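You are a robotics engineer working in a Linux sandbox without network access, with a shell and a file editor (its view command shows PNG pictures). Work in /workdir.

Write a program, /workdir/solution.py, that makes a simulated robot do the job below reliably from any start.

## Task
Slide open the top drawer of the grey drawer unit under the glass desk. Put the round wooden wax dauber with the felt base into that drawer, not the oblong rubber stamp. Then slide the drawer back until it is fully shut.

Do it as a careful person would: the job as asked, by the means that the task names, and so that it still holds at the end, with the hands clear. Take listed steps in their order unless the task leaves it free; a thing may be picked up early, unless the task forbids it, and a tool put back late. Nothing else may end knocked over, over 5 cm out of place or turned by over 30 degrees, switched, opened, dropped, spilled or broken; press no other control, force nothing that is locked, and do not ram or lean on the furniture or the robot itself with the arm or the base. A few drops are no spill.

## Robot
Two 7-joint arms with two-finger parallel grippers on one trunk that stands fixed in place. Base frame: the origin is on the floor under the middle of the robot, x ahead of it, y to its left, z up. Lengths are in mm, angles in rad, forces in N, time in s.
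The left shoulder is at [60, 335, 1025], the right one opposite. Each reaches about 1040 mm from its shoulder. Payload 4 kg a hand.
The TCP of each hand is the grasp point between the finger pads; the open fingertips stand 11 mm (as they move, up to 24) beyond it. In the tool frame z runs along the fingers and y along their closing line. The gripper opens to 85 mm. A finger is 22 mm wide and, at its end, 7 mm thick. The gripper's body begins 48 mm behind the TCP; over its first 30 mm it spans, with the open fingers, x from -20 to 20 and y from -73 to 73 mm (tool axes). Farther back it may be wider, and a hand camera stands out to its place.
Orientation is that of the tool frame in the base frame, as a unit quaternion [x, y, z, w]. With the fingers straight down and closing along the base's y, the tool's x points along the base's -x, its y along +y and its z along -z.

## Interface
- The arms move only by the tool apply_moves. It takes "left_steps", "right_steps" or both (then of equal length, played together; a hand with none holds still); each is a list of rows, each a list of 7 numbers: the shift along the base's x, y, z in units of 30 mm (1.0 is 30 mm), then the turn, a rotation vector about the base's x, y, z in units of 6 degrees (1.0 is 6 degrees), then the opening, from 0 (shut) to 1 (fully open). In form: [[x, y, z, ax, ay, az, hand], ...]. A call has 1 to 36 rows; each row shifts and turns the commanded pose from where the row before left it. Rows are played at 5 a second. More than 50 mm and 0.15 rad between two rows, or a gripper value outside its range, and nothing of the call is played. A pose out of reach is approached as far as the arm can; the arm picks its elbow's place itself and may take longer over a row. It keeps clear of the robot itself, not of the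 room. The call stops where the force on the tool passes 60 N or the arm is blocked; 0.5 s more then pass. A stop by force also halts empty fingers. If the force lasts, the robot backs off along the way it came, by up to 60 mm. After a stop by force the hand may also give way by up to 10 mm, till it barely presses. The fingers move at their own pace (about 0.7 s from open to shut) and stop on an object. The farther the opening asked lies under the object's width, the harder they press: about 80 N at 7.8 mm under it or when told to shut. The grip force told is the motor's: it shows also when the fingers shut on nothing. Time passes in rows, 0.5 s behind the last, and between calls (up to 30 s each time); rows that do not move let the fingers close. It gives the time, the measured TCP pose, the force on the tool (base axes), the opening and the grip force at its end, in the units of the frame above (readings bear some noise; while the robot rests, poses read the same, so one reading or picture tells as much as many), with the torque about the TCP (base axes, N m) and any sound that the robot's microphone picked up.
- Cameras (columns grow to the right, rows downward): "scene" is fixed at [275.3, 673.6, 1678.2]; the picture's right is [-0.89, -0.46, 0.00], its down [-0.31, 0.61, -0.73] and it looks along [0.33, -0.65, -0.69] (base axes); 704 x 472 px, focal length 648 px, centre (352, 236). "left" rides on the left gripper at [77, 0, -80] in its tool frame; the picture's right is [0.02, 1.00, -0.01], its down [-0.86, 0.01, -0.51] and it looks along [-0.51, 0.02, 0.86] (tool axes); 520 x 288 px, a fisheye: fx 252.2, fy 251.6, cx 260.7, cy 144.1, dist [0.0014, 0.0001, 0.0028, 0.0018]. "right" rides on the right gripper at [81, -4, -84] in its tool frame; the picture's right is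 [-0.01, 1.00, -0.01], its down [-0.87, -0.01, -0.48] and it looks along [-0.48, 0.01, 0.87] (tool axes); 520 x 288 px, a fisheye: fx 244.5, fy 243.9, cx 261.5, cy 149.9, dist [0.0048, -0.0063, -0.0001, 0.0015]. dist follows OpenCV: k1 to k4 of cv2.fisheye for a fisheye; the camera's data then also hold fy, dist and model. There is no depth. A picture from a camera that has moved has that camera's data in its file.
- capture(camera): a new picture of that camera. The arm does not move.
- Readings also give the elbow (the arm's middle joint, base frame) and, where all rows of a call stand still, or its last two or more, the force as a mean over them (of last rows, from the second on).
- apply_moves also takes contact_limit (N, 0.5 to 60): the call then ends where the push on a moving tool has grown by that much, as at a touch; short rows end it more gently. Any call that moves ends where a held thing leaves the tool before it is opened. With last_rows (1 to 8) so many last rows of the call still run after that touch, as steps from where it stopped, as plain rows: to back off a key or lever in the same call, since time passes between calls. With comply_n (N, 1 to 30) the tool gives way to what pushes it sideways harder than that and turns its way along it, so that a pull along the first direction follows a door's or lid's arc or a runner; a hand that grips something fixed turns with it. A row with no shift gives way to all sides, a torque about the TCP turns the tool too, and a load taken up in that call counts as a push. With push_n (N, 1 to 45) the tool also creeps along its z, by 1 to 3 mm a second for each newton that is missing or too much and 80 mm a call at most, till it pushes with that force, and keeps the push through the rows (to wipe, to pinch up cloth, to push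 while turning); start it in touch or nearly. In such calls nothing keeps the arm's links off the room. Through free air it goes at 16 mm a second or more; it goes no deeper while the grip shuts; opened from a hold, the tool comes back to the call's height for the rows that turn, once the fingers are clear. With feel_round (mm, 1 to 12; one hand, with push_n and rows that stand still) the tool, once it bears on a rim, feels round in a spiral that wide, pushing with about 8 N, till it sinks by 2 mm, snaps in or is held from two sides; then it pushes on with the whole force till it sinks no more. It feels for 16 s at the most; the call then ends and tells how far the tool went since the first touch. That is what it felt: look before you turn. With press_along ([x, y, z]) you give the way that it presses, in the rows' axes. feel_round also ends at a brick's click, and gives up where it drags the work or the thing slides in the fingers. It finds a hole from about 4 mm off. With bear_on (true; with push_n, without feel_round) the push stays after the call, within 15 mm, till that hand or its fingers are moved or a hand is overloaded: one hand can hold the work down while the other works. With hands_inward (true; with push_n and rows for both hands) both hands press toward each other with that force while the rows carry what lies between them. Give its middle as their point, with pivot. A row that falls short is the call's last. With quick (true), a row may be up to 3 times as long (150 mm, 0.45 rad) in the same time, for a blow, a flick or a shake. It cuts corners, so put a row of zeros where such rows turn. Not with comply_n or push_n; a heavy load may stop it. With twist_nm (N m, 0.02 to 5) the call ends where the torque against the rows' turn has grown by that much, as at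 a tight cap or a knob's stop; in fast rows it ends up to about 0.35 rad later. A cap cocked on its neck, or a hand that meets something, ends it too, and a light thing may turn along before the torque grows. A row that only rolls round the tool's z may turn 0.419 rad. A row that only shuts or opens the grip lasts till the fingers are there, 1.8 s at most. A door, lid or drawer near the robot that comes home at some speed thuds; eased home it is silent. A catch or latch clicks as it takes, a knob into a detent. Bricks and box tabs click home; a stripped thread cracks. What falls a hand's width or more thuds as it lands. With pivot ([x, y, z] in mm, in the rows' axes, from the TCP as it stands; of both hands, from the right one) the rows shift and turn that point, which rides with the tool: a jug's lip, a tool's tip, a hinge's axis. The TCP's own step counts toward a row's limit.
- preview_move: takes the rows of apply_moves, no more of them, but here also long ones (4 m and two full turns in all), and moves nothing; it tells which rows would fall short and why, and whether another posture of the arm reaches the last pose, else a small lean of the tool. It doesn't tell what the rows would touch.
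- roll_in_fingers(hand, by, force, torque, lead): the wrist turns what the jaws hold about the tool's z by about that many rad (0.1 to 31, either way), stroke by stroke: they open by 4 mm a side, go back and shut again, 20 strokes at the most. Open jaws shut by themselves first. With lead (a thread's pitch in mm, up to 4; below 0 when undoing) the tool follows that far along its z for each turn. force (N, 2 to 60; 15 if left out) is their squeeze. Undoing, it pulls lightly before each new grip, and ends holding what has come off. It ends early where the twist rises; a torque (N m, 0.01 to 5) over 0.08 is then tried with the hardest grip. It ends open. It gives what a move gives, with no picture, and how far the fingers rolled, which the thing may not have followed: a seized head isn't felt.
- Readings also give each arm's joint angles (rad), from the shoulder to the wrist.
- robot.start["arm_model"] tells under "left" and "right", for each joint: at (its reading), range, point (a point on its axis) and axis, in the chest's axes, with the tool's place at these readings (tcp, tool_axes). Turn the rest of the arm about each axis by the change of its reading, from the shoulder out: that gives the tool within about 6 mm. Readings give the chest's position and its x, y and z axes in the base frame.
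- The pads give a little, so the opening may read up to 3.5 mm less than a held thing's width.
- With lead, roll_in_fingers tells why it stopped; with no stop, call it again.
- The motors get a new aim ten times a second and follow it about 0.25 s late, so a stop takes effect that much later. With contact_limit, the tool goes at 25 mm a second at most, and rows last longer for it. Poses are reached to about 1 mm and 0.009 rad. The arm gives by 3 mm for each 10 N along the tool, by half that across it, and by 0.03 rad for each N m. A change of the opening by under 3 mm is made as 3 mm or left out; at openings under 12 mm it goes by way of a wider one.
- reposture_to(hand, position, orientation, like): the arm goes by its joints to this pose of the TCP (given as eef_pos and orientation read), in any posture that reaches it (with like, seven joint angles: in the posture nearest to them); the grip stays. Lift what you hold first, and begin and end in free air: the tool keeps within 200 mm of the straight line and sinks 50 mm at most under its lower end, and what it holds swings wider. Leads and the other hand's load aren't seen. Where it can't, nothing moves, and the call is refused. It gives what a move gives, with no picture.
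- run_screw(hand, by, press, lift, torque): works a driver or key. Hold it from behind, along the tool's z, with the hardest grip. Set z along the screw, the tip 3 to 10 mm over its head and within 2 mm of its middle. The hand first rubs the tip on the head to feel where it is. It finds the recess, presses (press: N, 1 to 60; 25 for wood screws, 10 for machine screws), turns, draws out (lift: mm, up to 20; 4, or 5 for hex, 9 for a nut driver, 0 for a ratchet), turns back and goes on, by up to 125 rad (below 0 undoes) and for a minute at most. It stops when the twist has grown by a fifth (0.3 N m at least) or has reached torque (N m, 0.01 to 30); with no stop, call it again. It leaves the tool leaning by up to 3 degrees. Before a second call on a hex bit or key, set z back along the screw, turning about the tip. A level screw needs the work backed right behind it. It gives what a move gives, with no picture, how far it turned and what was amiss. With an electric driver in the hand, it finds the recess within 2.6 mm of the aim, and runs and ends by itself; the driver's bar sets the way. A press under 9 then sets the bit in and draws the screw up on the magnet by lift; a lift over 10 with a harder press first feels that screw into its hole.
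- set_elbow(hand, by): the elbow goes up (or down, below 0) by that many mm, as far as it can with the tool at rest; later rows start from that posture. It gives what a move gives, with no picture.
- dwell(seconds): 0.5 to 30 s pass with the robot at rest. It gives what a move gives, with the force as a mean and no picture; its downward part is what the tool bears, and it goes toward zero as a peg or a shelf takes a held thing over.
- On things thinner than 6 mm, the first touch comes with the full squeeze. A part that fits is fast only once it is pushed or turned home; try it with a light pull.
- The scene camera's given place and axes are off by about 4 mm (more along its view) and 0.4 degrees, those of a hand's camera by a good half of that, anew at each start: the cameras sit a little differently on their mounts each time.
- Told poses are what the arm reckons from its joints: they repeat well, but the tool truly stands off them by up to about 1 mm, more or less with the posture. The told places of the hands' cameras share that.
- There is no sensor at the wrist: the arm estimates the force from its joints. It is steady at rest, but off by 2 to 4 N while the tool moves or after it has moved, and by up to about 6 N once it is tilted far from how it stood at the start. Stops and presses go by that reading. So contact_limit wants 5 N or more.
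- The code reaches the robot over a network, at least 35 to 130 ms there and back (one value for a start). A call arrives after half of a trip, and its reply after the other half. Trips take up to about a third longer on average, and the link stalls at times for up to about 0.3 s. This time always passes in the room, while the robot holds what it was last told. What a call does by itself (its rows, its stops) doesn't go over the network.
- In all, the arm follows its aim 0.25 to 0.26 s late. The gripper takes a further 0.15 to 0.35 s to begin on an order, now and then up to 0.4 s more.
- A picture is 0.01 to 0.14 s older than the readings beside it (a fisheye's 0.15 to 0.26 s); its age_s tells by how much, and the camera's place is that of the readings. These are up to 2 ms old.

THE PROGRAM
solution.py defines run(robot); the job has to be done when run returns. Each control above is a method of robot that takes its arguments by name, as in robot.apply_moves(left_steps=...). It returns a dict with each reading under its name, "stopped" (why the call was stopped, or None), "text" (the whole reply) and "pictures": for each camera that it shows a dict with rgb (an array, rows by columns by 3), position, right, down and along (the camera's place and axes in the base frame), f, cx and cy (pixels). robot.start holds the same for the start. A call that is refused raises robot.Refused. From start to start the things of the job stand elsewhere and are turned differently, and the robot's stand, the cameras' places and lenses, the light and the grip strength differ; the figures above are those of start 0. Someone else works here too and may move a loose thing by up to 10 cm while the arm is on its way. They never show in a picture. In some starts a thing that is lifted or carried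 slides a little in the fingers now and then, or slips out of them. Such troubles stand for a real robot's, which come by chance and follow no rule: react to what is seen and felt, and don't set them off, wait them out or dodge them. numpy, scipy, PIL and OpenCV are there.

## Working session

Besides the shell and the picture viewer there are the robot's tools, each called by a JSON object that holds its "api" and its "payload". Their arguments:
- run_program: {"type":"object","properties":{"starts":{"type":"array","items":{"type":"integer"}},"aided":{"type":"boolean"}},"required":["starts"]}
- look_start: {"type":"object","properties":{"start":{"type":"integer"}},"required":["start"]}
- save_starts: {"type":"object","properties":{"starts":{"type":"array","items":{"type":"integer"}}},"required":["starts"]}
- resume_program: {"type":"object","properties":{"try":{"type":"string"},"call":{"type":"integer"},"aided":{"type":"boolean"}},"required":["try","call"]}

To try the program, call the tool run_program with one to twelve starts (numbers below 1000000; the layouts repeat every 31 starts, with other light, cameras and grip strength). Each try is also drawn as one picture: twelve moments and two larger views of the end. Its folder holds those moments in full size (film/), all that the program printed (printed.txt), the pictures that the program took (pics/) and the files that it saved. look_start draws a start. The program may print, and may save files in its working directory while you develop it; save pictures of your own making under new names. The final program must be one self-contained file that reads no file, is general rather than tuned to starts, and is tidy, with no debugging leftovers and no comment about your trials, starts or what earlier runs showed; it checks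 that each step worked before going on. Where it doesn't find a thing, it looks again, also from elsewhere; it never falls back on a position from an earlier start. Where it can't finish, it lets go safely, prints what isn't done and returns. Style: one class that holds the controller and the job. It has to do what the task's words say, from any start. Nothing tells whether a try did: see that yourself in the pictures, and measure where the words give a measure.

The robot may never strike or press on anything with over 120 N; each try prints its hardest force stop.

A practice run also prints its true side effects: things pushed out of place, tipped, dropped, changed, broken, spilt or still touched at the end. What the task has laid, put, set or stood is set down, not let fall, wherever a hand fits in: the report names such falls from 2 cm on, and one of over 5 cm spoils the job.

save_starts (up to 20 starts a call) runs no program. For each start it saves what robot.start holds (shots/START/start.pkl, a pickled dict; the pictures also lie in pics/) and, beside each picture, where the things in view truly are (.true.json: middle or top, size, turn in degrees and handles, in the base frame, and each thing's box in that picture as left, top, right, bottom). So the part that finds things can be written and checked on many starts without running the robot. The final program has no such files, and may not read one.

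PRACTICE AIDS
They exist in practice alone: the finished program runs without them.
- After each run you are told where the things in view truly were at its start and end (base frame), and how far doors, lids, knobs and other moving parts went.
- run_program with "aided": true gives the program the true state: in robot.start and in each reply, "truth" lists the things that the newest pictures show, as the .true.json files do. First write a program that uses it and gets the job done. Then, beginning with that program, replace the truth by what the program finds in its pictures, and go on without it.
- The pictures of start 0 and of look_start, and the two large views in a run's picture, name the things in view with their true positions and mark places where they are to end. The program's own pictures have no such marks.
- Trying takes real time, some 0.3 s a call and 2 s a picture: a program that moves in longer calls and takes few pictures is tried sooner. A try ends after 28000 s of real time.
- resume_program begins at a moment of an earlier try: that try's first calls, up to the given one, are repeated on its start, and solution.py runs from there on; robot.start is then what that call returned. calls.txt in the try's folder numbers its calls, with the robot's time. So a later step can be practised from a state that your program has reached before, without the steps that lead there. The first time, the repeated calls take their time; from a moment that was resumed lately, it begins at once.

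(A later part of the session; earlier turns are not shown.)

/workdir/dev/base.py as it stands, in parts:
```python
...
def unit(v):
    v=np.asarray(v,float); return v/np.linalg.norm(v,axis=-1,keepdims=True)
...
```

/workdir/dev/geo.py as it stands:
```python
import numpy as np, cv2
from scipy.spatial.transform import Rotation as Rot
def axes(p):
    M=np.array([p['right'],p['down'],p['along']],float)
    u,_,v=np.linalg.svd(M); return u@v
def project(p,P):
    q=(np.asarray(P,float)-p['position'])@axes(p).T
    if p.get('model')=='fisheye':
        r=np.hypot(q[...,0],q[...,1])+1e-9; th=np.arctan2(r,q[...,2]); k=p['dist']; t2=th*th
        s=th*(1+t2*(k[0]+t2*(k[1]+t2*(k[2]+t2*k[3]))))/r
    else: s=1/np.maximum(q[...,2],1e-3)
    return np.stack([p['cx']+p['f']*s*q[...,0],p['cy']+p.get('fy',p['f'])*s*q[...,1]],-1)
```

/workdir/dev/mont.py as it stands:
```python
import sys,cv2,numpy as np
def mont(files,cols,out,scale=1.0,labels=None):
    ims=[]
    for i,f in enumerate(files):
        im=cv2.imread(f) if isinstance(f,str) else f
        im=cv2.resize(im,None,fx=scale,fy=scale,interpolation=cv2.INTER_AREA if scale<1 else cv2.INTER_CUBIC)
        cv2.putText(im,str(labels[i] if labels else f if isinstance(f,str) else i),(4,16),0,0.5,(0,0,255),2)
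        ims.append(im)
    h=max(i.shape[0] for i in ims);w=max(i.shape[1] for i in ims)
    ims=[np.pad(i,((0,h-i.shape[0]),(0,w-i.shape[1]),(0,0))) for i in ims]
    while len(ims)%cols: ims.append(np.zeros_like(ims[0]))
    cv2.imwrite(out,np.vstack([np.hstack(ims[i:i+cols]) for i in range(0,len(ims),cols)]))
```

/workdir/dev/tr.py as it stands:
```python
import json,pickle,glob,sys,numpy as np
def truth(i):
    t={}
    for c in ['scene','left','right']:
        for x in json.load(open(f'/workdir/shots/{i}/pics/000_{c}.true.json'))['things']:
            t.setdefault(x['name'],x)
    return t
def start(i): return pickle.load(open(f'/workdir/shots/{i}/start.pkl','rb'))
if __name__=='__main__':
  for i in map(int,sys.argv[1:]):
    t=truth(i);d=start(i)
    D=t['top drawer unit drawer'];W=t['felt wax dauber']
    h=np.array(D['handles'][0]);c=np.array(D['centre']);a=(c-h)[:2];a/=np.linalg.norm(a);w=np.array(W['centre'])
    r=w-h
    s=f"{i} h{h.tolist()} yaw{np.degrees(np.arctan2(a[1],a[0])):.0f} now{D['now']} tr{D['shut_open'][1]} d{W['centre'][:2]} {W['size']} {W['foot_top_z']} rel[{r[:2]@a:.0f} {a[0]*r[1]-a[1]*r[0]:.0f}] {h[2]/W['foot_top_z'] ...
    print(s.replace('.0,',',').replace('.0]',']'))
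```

```bash
cd /workdir; ls runs/003_start0 runs/003_start0/*/ | head -60; grep -v -E '^(left_|right_|chest)' runs/003_start0/printed.txt | cut -c1-700 | head -24; head -30 runs/003_start0/calls.txt | cut -c1-150; python3 -c "
import pickle
l,t=pickle.load(open('runs/003_start0/log.pkl','rb'))
for x in t.values(): print(x)"
```

```text
runs/003_start0:
calls.txt
film
film.png
log.pkl
pics
printed.txt
solution.py

runs/003_start0/film/:
00_0s.png
01_5s.png
02_5s.png
03_11s.png
04_11s.png
05_16s.png
06_16s.png
07_19s.png
08_25s.png
09_27s.png
10_27s.png
11_27s.png

runs/003_start0/pics/:
000_left.json
000_left.png
000_right.json
000_right.png
000_scene.json
000_scene.png
003_right.json
003_right.png
004_scene.json
004_scene.png
007_right.json
007_right.png
010_right.json
010_right.png
011_scene.json
011_scene.png
013_right.json
013_right.png
015_scene.json
015_scene.png
017_scene.json
017_scene.png
018_left.json
018_left.png
022_right.json
022_right.png
024_left.json
024_left.png
025_scene.json
025_scene.png
[[ 7.76338395e-02  4.98490970e-01  8.63411686e-01]
 [ 9.96981939e-01 -3.88169198e-02 -6.72328772e-02]
 [ 1.85357375e-16  8.66025404e-01 -5.00000000e-01]]
{'stopped': None, 'text': 'every row is in reach', 'every row is in reach': '', 'truth': [{'name': 'top drawer unit drawer', 'centre': [1066.0, -190.0, 563.0], 'handles': [[822.0, -171.0, 578.0]], 'moves': 'slides', 'axis': [-1.0, 0.08, 0.0], 'now': 0.0, 'shut_open': [0.0, 463.0]}, {'name': 'felt wax dauber', 'centre': [950.0, 179.0, 881.0], 'size': [45.0, 45.0, 58.0], 'yaw': 41.0, 'tilt': 0, 'foot_top_z': [852.0, 910.0]}], 'pictures': {}}
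right t 4.7 err [-0.1 -0.5 -0.1] 0.003 q [0.853, 1.332, 0.408, 1.96, -0.538, -0.895, 1.101] el [333.0, -24.8, 1121.9] F [-0.7, -0.1, 2.5] w 85.0 None
t: 4.7
right joints allow a turn about the tool's z of: [6.283, -3.491]
taken ['stopped', 'text', 'taken', 'truth', 'pictures']
jaw 45.2 0.0 [0.5, 0.7, 3.6]
right t 7.8 err [-0.1 -0.  -0.1] 0.002 q [0.695, 1.499, 0.445, 1.534, -0.515, -0.689, 1.19] el [387.0, -66.0, 1051.9] F [-1.1, -0.3, 1.8] w 45.2 None
right t 11.1 err [-0.2 -0.5  0.1] 0.008 q [0.618, 1.6, 0.48, 1.279, -0.524, -0.555, 1.227] el [406.1, -91.0, 1009.2] F [-0.8, 0.8, 3.5] w 45.2 None
jaw 12.5 80.3 [-0.9, -1.7, 2.7]
right t 15.7 err [-1.8 -0.4 -0.2] 0.088 q [0.738, 1.564, 0.361, 1.775, -0.422, -1.021, 1.038] el [374.8, -51.0, 1025.9] F [1.8, -1.7, 1.2] w 12.5 None
t: 15.7
right joints allow a turn about the tool's z of: [5.934, -2.269]
right t 18.8 err [ 0.1 -0.9  0.1] 0.056 q [0.948, 1.676, 0.176, 2.124, -0.613, -1.436, 0.883] el [308.1, 6.8, 980.1] F [0.7, -5.3, 2.5] w 12.9 None
t: 18.8
right joints allow a turn about the tool's z of: [5.585, -1.92]
jaw 44.9 0.1 [0.1, 0.9, 2.6]
right t 24.6 err [ 2.9  1.5 -0. ] 0.033 q [0.325, 1.784, -0.387, 2.218, -0.302, -1.974, 1.614] el [452.0, -203.9, 938.0] F [-0.4, 0.6, 2.2] w 44.9 None
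left t 26.7 err [-0.   0.2  0.7] 0.002 q [0.492, 1.063, -0.506, 0.38, 0.445, 1.742, 2.468] el [386.1, 162.2, 1232.1] F [0.0, -1.0, -0.6] w 85.0 None
1 0.1 s preview_move
2 4.7 s apply_moves
3 4.8 s capture
4 4.9 s capture
5 6.5 s apply_moves
6 7.8 s apply_moves
7 7.9 s capture
8 11.1 s apply_moves
9 11.2 s capture
10 11.3 s capture
11 13.1 s apply_moves
12 13.1 s capture
13 15.7 s apply_moves
14 15.8 s capture
15 18.8 s apply_moves
16 18.9 s capture
17 18.9 s capture
18 21.4 s apply_moves
19 24.6 s apply_moves
20 24.6 s capture
21 26.7 s apply_moves
22 26.8 s capture
23 26.9 s capture
{'name': 'top drawer unit drawer', 'centre': [744.0, -165.0, 563.0], 'handles': [[500.0, -147.0, 578.0]], 'moves': 'slides', 'axis': [-1.0, 0.08, 0.0], 'now': 323.2, 'shut_open': [0.0, 463.0]}
{'name': 'felt wax dauber', 'centre': [950.0, 179.0, 881.0], 'size': [45.0, 45.0, 58.0], 'yaw': 41.0, 'tilt': 0, 'foot_top_z': [852.0, 910.0]}
{'name': 'kitchen roll', 'centre': [920.0, -18.0, 982.0], 'size': [118.0, 118.0, 260.0], 'yaw': 17.0, 'tilt': 0, 'foot_top_z': [852.0, 1112.0]}
{'name': 'middle drawer unit drawer', 'centre': [1062.0, -190.0, 391.0], 'handles': [[822.0, -171.0, 413.0]], 'moves': 'slides', 'axis': [-1.0, 0.08, 0.0], 'now': 0.0, 'shut_open': [0.0, 463.0]}
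{'name': 'gun cloth', 'centre': [1193.0, -8.0, 663.0], 'corners': [[1271.0, -87.0, 672.0], [1275.0, 32.0, 651.0], [1109.0, 44.0, 622.0], [1106.0, -77.0, 672.0]], 'top_z': 675.0, 'own_corners': [[1109.0, 44.0, 622.0], [1106.0, -77.0, 672.0], [1271.0, -87.0, 672.0], [1272.0, 35.0, 620.0]], 'lies_open': 0.78}
{'name': 'service record pad', 'centre': [1130.0, -275.0, 856.0], 'size': [120.0, 73.0, 9.0], 'yaw': -72.0, 'tilt': 0, 'foot_top_z': [852.0, 860.0]}
{'name': 'lens brush', 'centre': [1177.0, -179.0, 858.0], 'size': [19.0, 19.0, 158.0], 'yaw': 88.0, 'tilt': 92, 'foot_top_z': [845.0, 872.0]}
{'name': 'top drawer unit drawer inside', 'top': [805.0, -170.0, 549.0], 'size': [361.0, 474.0], 'yaw': -94.0}
{'name': 'work gloves', 'centre': [880.0, -207.0, 563.0], 'corners': [[905.0, -350.0, 576.0], [964.0, -76.0, 575.0], [816.0, -59.0, 576.0], [823.0, -340.0, 575.0]], 'top_z': 576.0}
```

View /workdir/runs/003_start0/film.png

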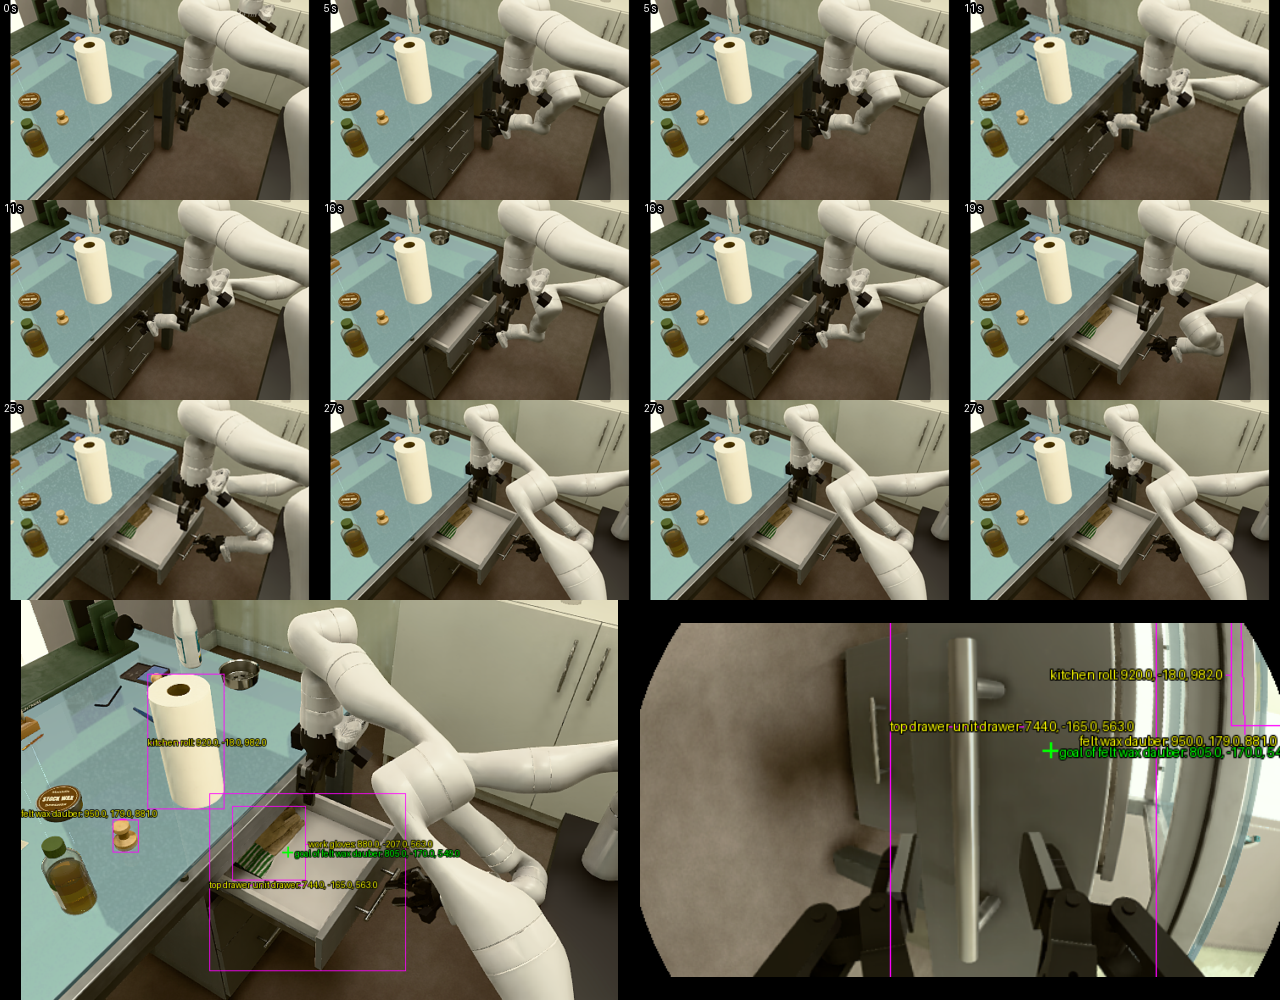

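```bash
cd /workdir; python3 -c "
import sys;sys.path.insert(0,'dev')
from mont import *
d='runs/003_start0/pics/'
mont([d+f+'.png' for f in ['003_right','007_right','010_right','013_right','018_left','024_left']],3,'dev/o.png',1.2,list(range(6)))
im=cv2.imread(d+'017_scene.png')[150:420,200:520];im2=cv2.imread(d+'011_scene.png')[150:420,200:520]
mont([im,im2],2,'dev/o2.png',2.5)
"
```

```text
(no output)
```

View /workdir/dev/o.png

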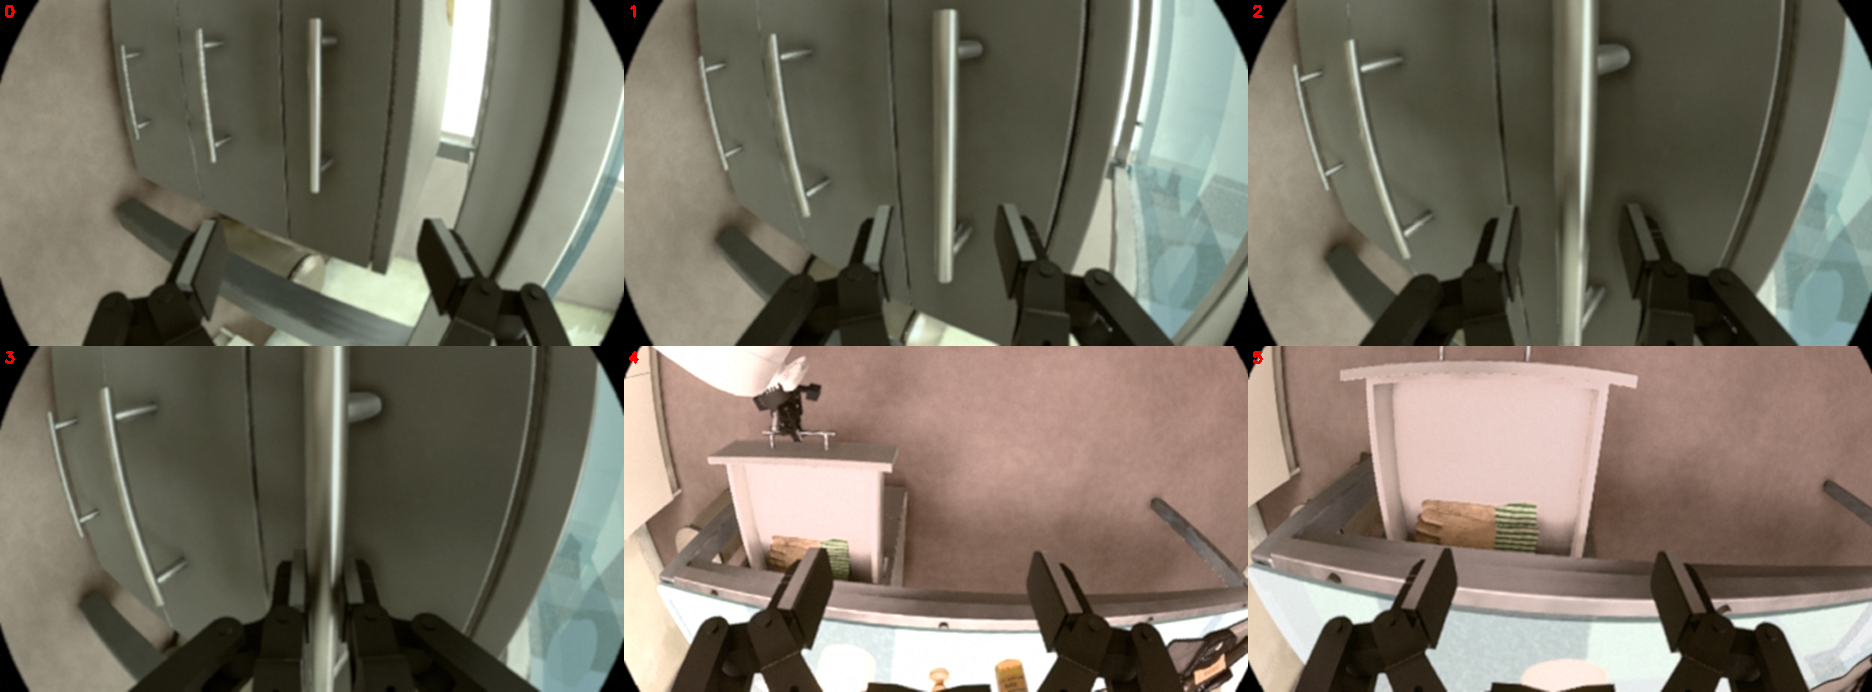

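View /workdir/dev/o2.png

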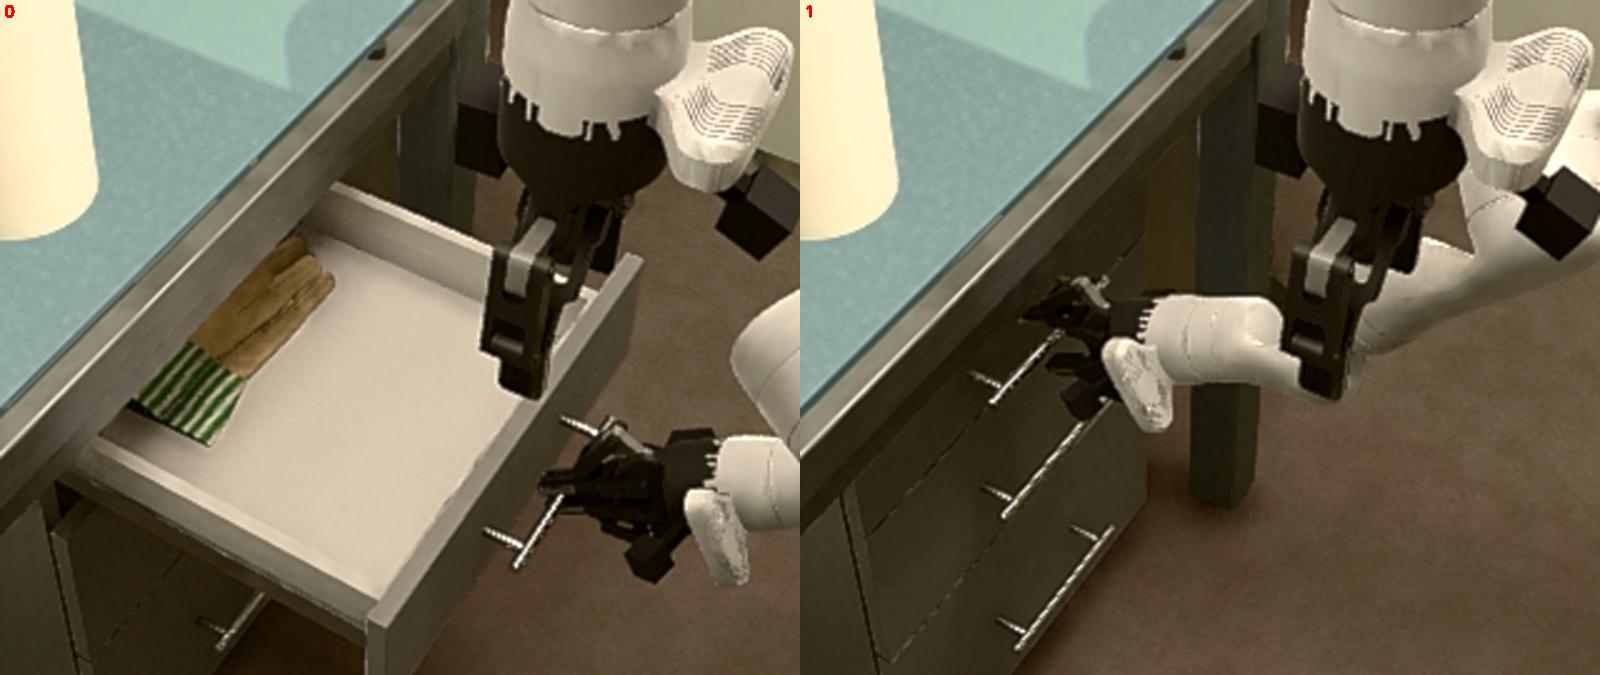

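```bash
cd /workdir; cat > dev/kin.py <<'E'
class K:
    def __init__(s,st):
        s.m={}
        for h in ('left','right'):
            m=st['arm_model'][h]; C=np.array(st['chest axes']).T; c=np.array(st['chest position'])
            s.m[h]=dict(at=np.array(m['at']),rng=np.array(m['range']),pt=np.array(m['point'])@C.T+c,ax=unit(np.array(m['axis'])@C.T),tcp=C@m['tcp']+c,R=C@np.array(m['tool_axes']).T)
            P,A,R=s.fk(h,np.zeros(7))
            s.m[h].update(P0=P,sign=np.sign(A[:,1]+A[:,2]),R0=R)
    def fk(s,h,q):
        m=s.m[h]; q=np.asarray(q,float); d=(q-m['at']).reshape(-1,7); n=len(d)
        R=np.broadcast_to(np.eye(3),(n,3,3)); pts=np.vstack([m['pt'],m['tcp']]); P=[np.broadcast_to(pts[0],(n,3))]; A=[]
        for j in range(7):
            A.append(R@m['ax'][j]); R=R@Rot.from_rotvec(d[:,j,None]*m['ax'][j]).as_matrix(); P.append(P[-1]+R@(pts[j+1]-pts[j]))
        sh=q.shape[:-1]
        return np.stack(P,1).reshape(sh+(8,3)),np.stack(A,1).reshape(sh+(7,3)),(R@m['R']).reshape(sh+(3,3))
    def step(s,h,q,p,R,w=np.ones(7)):
        for _ in range(3):
            P,A,R1=s.fk(h,q)
            e=np.r_[(p-P[7])/1000,Rot.from_matrix(R@R1.T).as_rotvec()*.3]
            J=np.vstack([np.cross(A,P[7]-P[:7]).T/1000,A.T*.3])*w
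            q=q+w*(J.T@np.linalg.solve(J@J.T+1e-5*np.eye(6),e))
        return q
E
cat > dev/t.py <<'E'
import sys;sys.path.insert(0,'dev')
from tr import *
exec(open('dev/base.py').read());exec(open('dev/kin.py').read())
np.set_printoptions(precision=3,suppress=True)
st=start(0);k=K(st)
for h in k.m: print(k.m[h]['P0'],k.m[h]['sign'],k.m[h]['R0'])
h='right'
Q=[st['right_joint angles'],[0.853, 1.332, 0.408, 1.96, -0.538, -0.895, 1.101],[0.695, 1.499, 0.445, 1.534, -0.515, -0.689, 1.19],[0.618, 1.6, 0.48, 1.279, -0.524, -0.555, 1.227],[0.738, 1.564, 0.361, 1.775, -0.422, -1.021, 1.038],[0.948, 1.676, 0.176, 2.124, -0.613, -1.436, 0.883],[0.325, 1.784, -0.387, 2.218, -0.302, -1.974, 1.614]]
for a,b in zip(Q,Q[1:]):
    P0,_,R0=k.fk(h,a);P1,_,R1=k.fk(h,b);q=np.array(a);w=Rot.from_matrix(R1@R0.T).as_rotvec()
    for t in np.linspace(0,1,40): q=k.step(h,q,P0[7]+t*(P1[7]-P0[7]),Rot.from_rotvec(w*t).as_matrix()@R0)
    print(q,b,k.fk(h,q)[0][3].round(),P1[3].round(),P1[5].round(),P1[7].round(1))
E
python3 dev/t.py
```

```text
[[  59.968  330.124  896.4  ]
 [  60.018  335.539 1024.8  ]
 [  59.978  341.904 1235.124]
 [  60.029  335.491 1445.547]
 [  60.014  329.184 1653.976]
 [  60.056  328.923 1759.897]
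 [  60.1    328.839 1927.397]
 [  60.144  328.912 2069.397]] [-1.  1.  1.  1.  1.  1.  1.] [[-1.  0.  0.]
 [-0. -1.  0.]
 [ 0.  0.  1.]]
[[  60.232 -329.876  896.4  ]
 [  60.293 -335.266 1024.8  ]
 [  60.221 -341.651 1235.168]
 [  60.269 -335.262 1445.563]
 [  60.316 -328.893 1653.956]
 [  60.258 -328.782 1759.893]
 [  60.304 -328.55  1927.393]
 [  60.337 -328.598 2069.393]] [ 1.  1. -1.  1. -1.  1. -1.] [[-1.  0.  0.]
 [-0. -1.  0.]
 [ 0.  0.  1.]]
[ 0.9    1.351  0.47   1.962 -0.517 -0.861  1.027] [0.853, 1.332, 0.408, 1.96, -0.538, -0.895, 1.101] [ 321.  -11. 1114.] [ 334.  -25. 1122.] [ 382. -136.  832.] [ 649.6 -158.1  677.5]
[ 0.702  1.502  0.456  1.534 -0.512 -0.684  1.176] [0.695, 1.499, 0.445, 1.534, -0.515, -0.689, 1.19] [ 385.  -63. 1051.] [ 387.  -65. 1052.] [ 494. -144.  768.] [ 761.2 -165.4  612.7]
[ 0.615  1.599  0.475  1.279 -0.525 -0.557  1.234] [0.618, 1.6, 0.48, 1.279, -0.524, -0.555, 1.227] [ 407.  -92. 1010.] [ 406.  -91. 1010.] [ 551. -152.  737.] [ 817.7 -170.5  581.2]
[ 0.732  1.562  0.354  1.775 -0.422 -1.024  1.047] [0.738, 1.564, 0.361, 1.775, -0.422, -1.021, 1.038] [ 377.  -53. 1026.] [ 375.  -51. 1025.] [ 399. -168.  735.] [ 667.  -159.9  580.4]
[ 0.946  1.676  0.174  2.124 -0.613 -1.438  0.885] [0.948, 1.676, 0.176, 2.124, -0.613, -1.436, 0.883] [309.   6. 980.] [309.   7. 980.] [ 230. -173.  734.] [ 497.3 -147.6  580.6]
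[ 0.981  1.682  0.139  2.233 -0.631 -1.546  0.812] [0.325, 1.784, -0.387, 2.218, -0.302, -1.974, 1.614] [297.  15. 977.] [ 452. -204.  938.] [ 199. -183.  754.] [ 465.3 -149.   600.4]
```

```bash
cd /workdir; cat > dev/t.py <<'E'
import sys;sys.path.insert(0,'dev')
from geo import *;from tr import *;from mont import *
ims=[]
def samp(p,P):
    uv=project(p,P).astype(np.float32)
    return cv2.remap(((p['rgb'][...,::-1]/255.)**0.6*255).astype(np.uint8),uv[...,0],uv[...,1],cv2.INTER_LINEAR)
for i in [10,24,2]:
    d=start(i);p=d['pictures']['scene']
    Y,X=np.meshgrid(np.arange(600,-600,-2.),np.arange(300,-300,-2.))
    im=samp(p,np.stack([X,Y,X*0+740],-1))
    im[::50]=(0,255,0);im[:,::50]=(0,255,0);ims.append(im)
for i in [0,1,6,9,10,11,14,20,28]:
    d=start(i);p=d['pictures']['scene'];t=truth(i);D=t['top drawer unit drawer'];H=np.array(D['handles'][0]);a=(np.array(D['centre'])-H)*[1,1,0];a/=np.linalg.norm(a);b=np.cross([0,0,1],a)
    z=t['felt wax dauber']['foot_top_z'][0]
    Y,X=np.meshgrid(np.arange(800,-400,-2.),np.arange(400,-200,-2.))
    im=samp(p,H*[1,1,0]+[0,0,z]+X[...,None]*a+Y[...,None]*b)
    im[::50]=(0,255,0);im[:,::50]=(0,255,0);ims.append(im)
mont(ims,3,'dev/o.png',labels=[10,24,2,0,1,6,9,10,11,14,20,28])
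E
python3 dev/t.py
```

```text
(no output)
```

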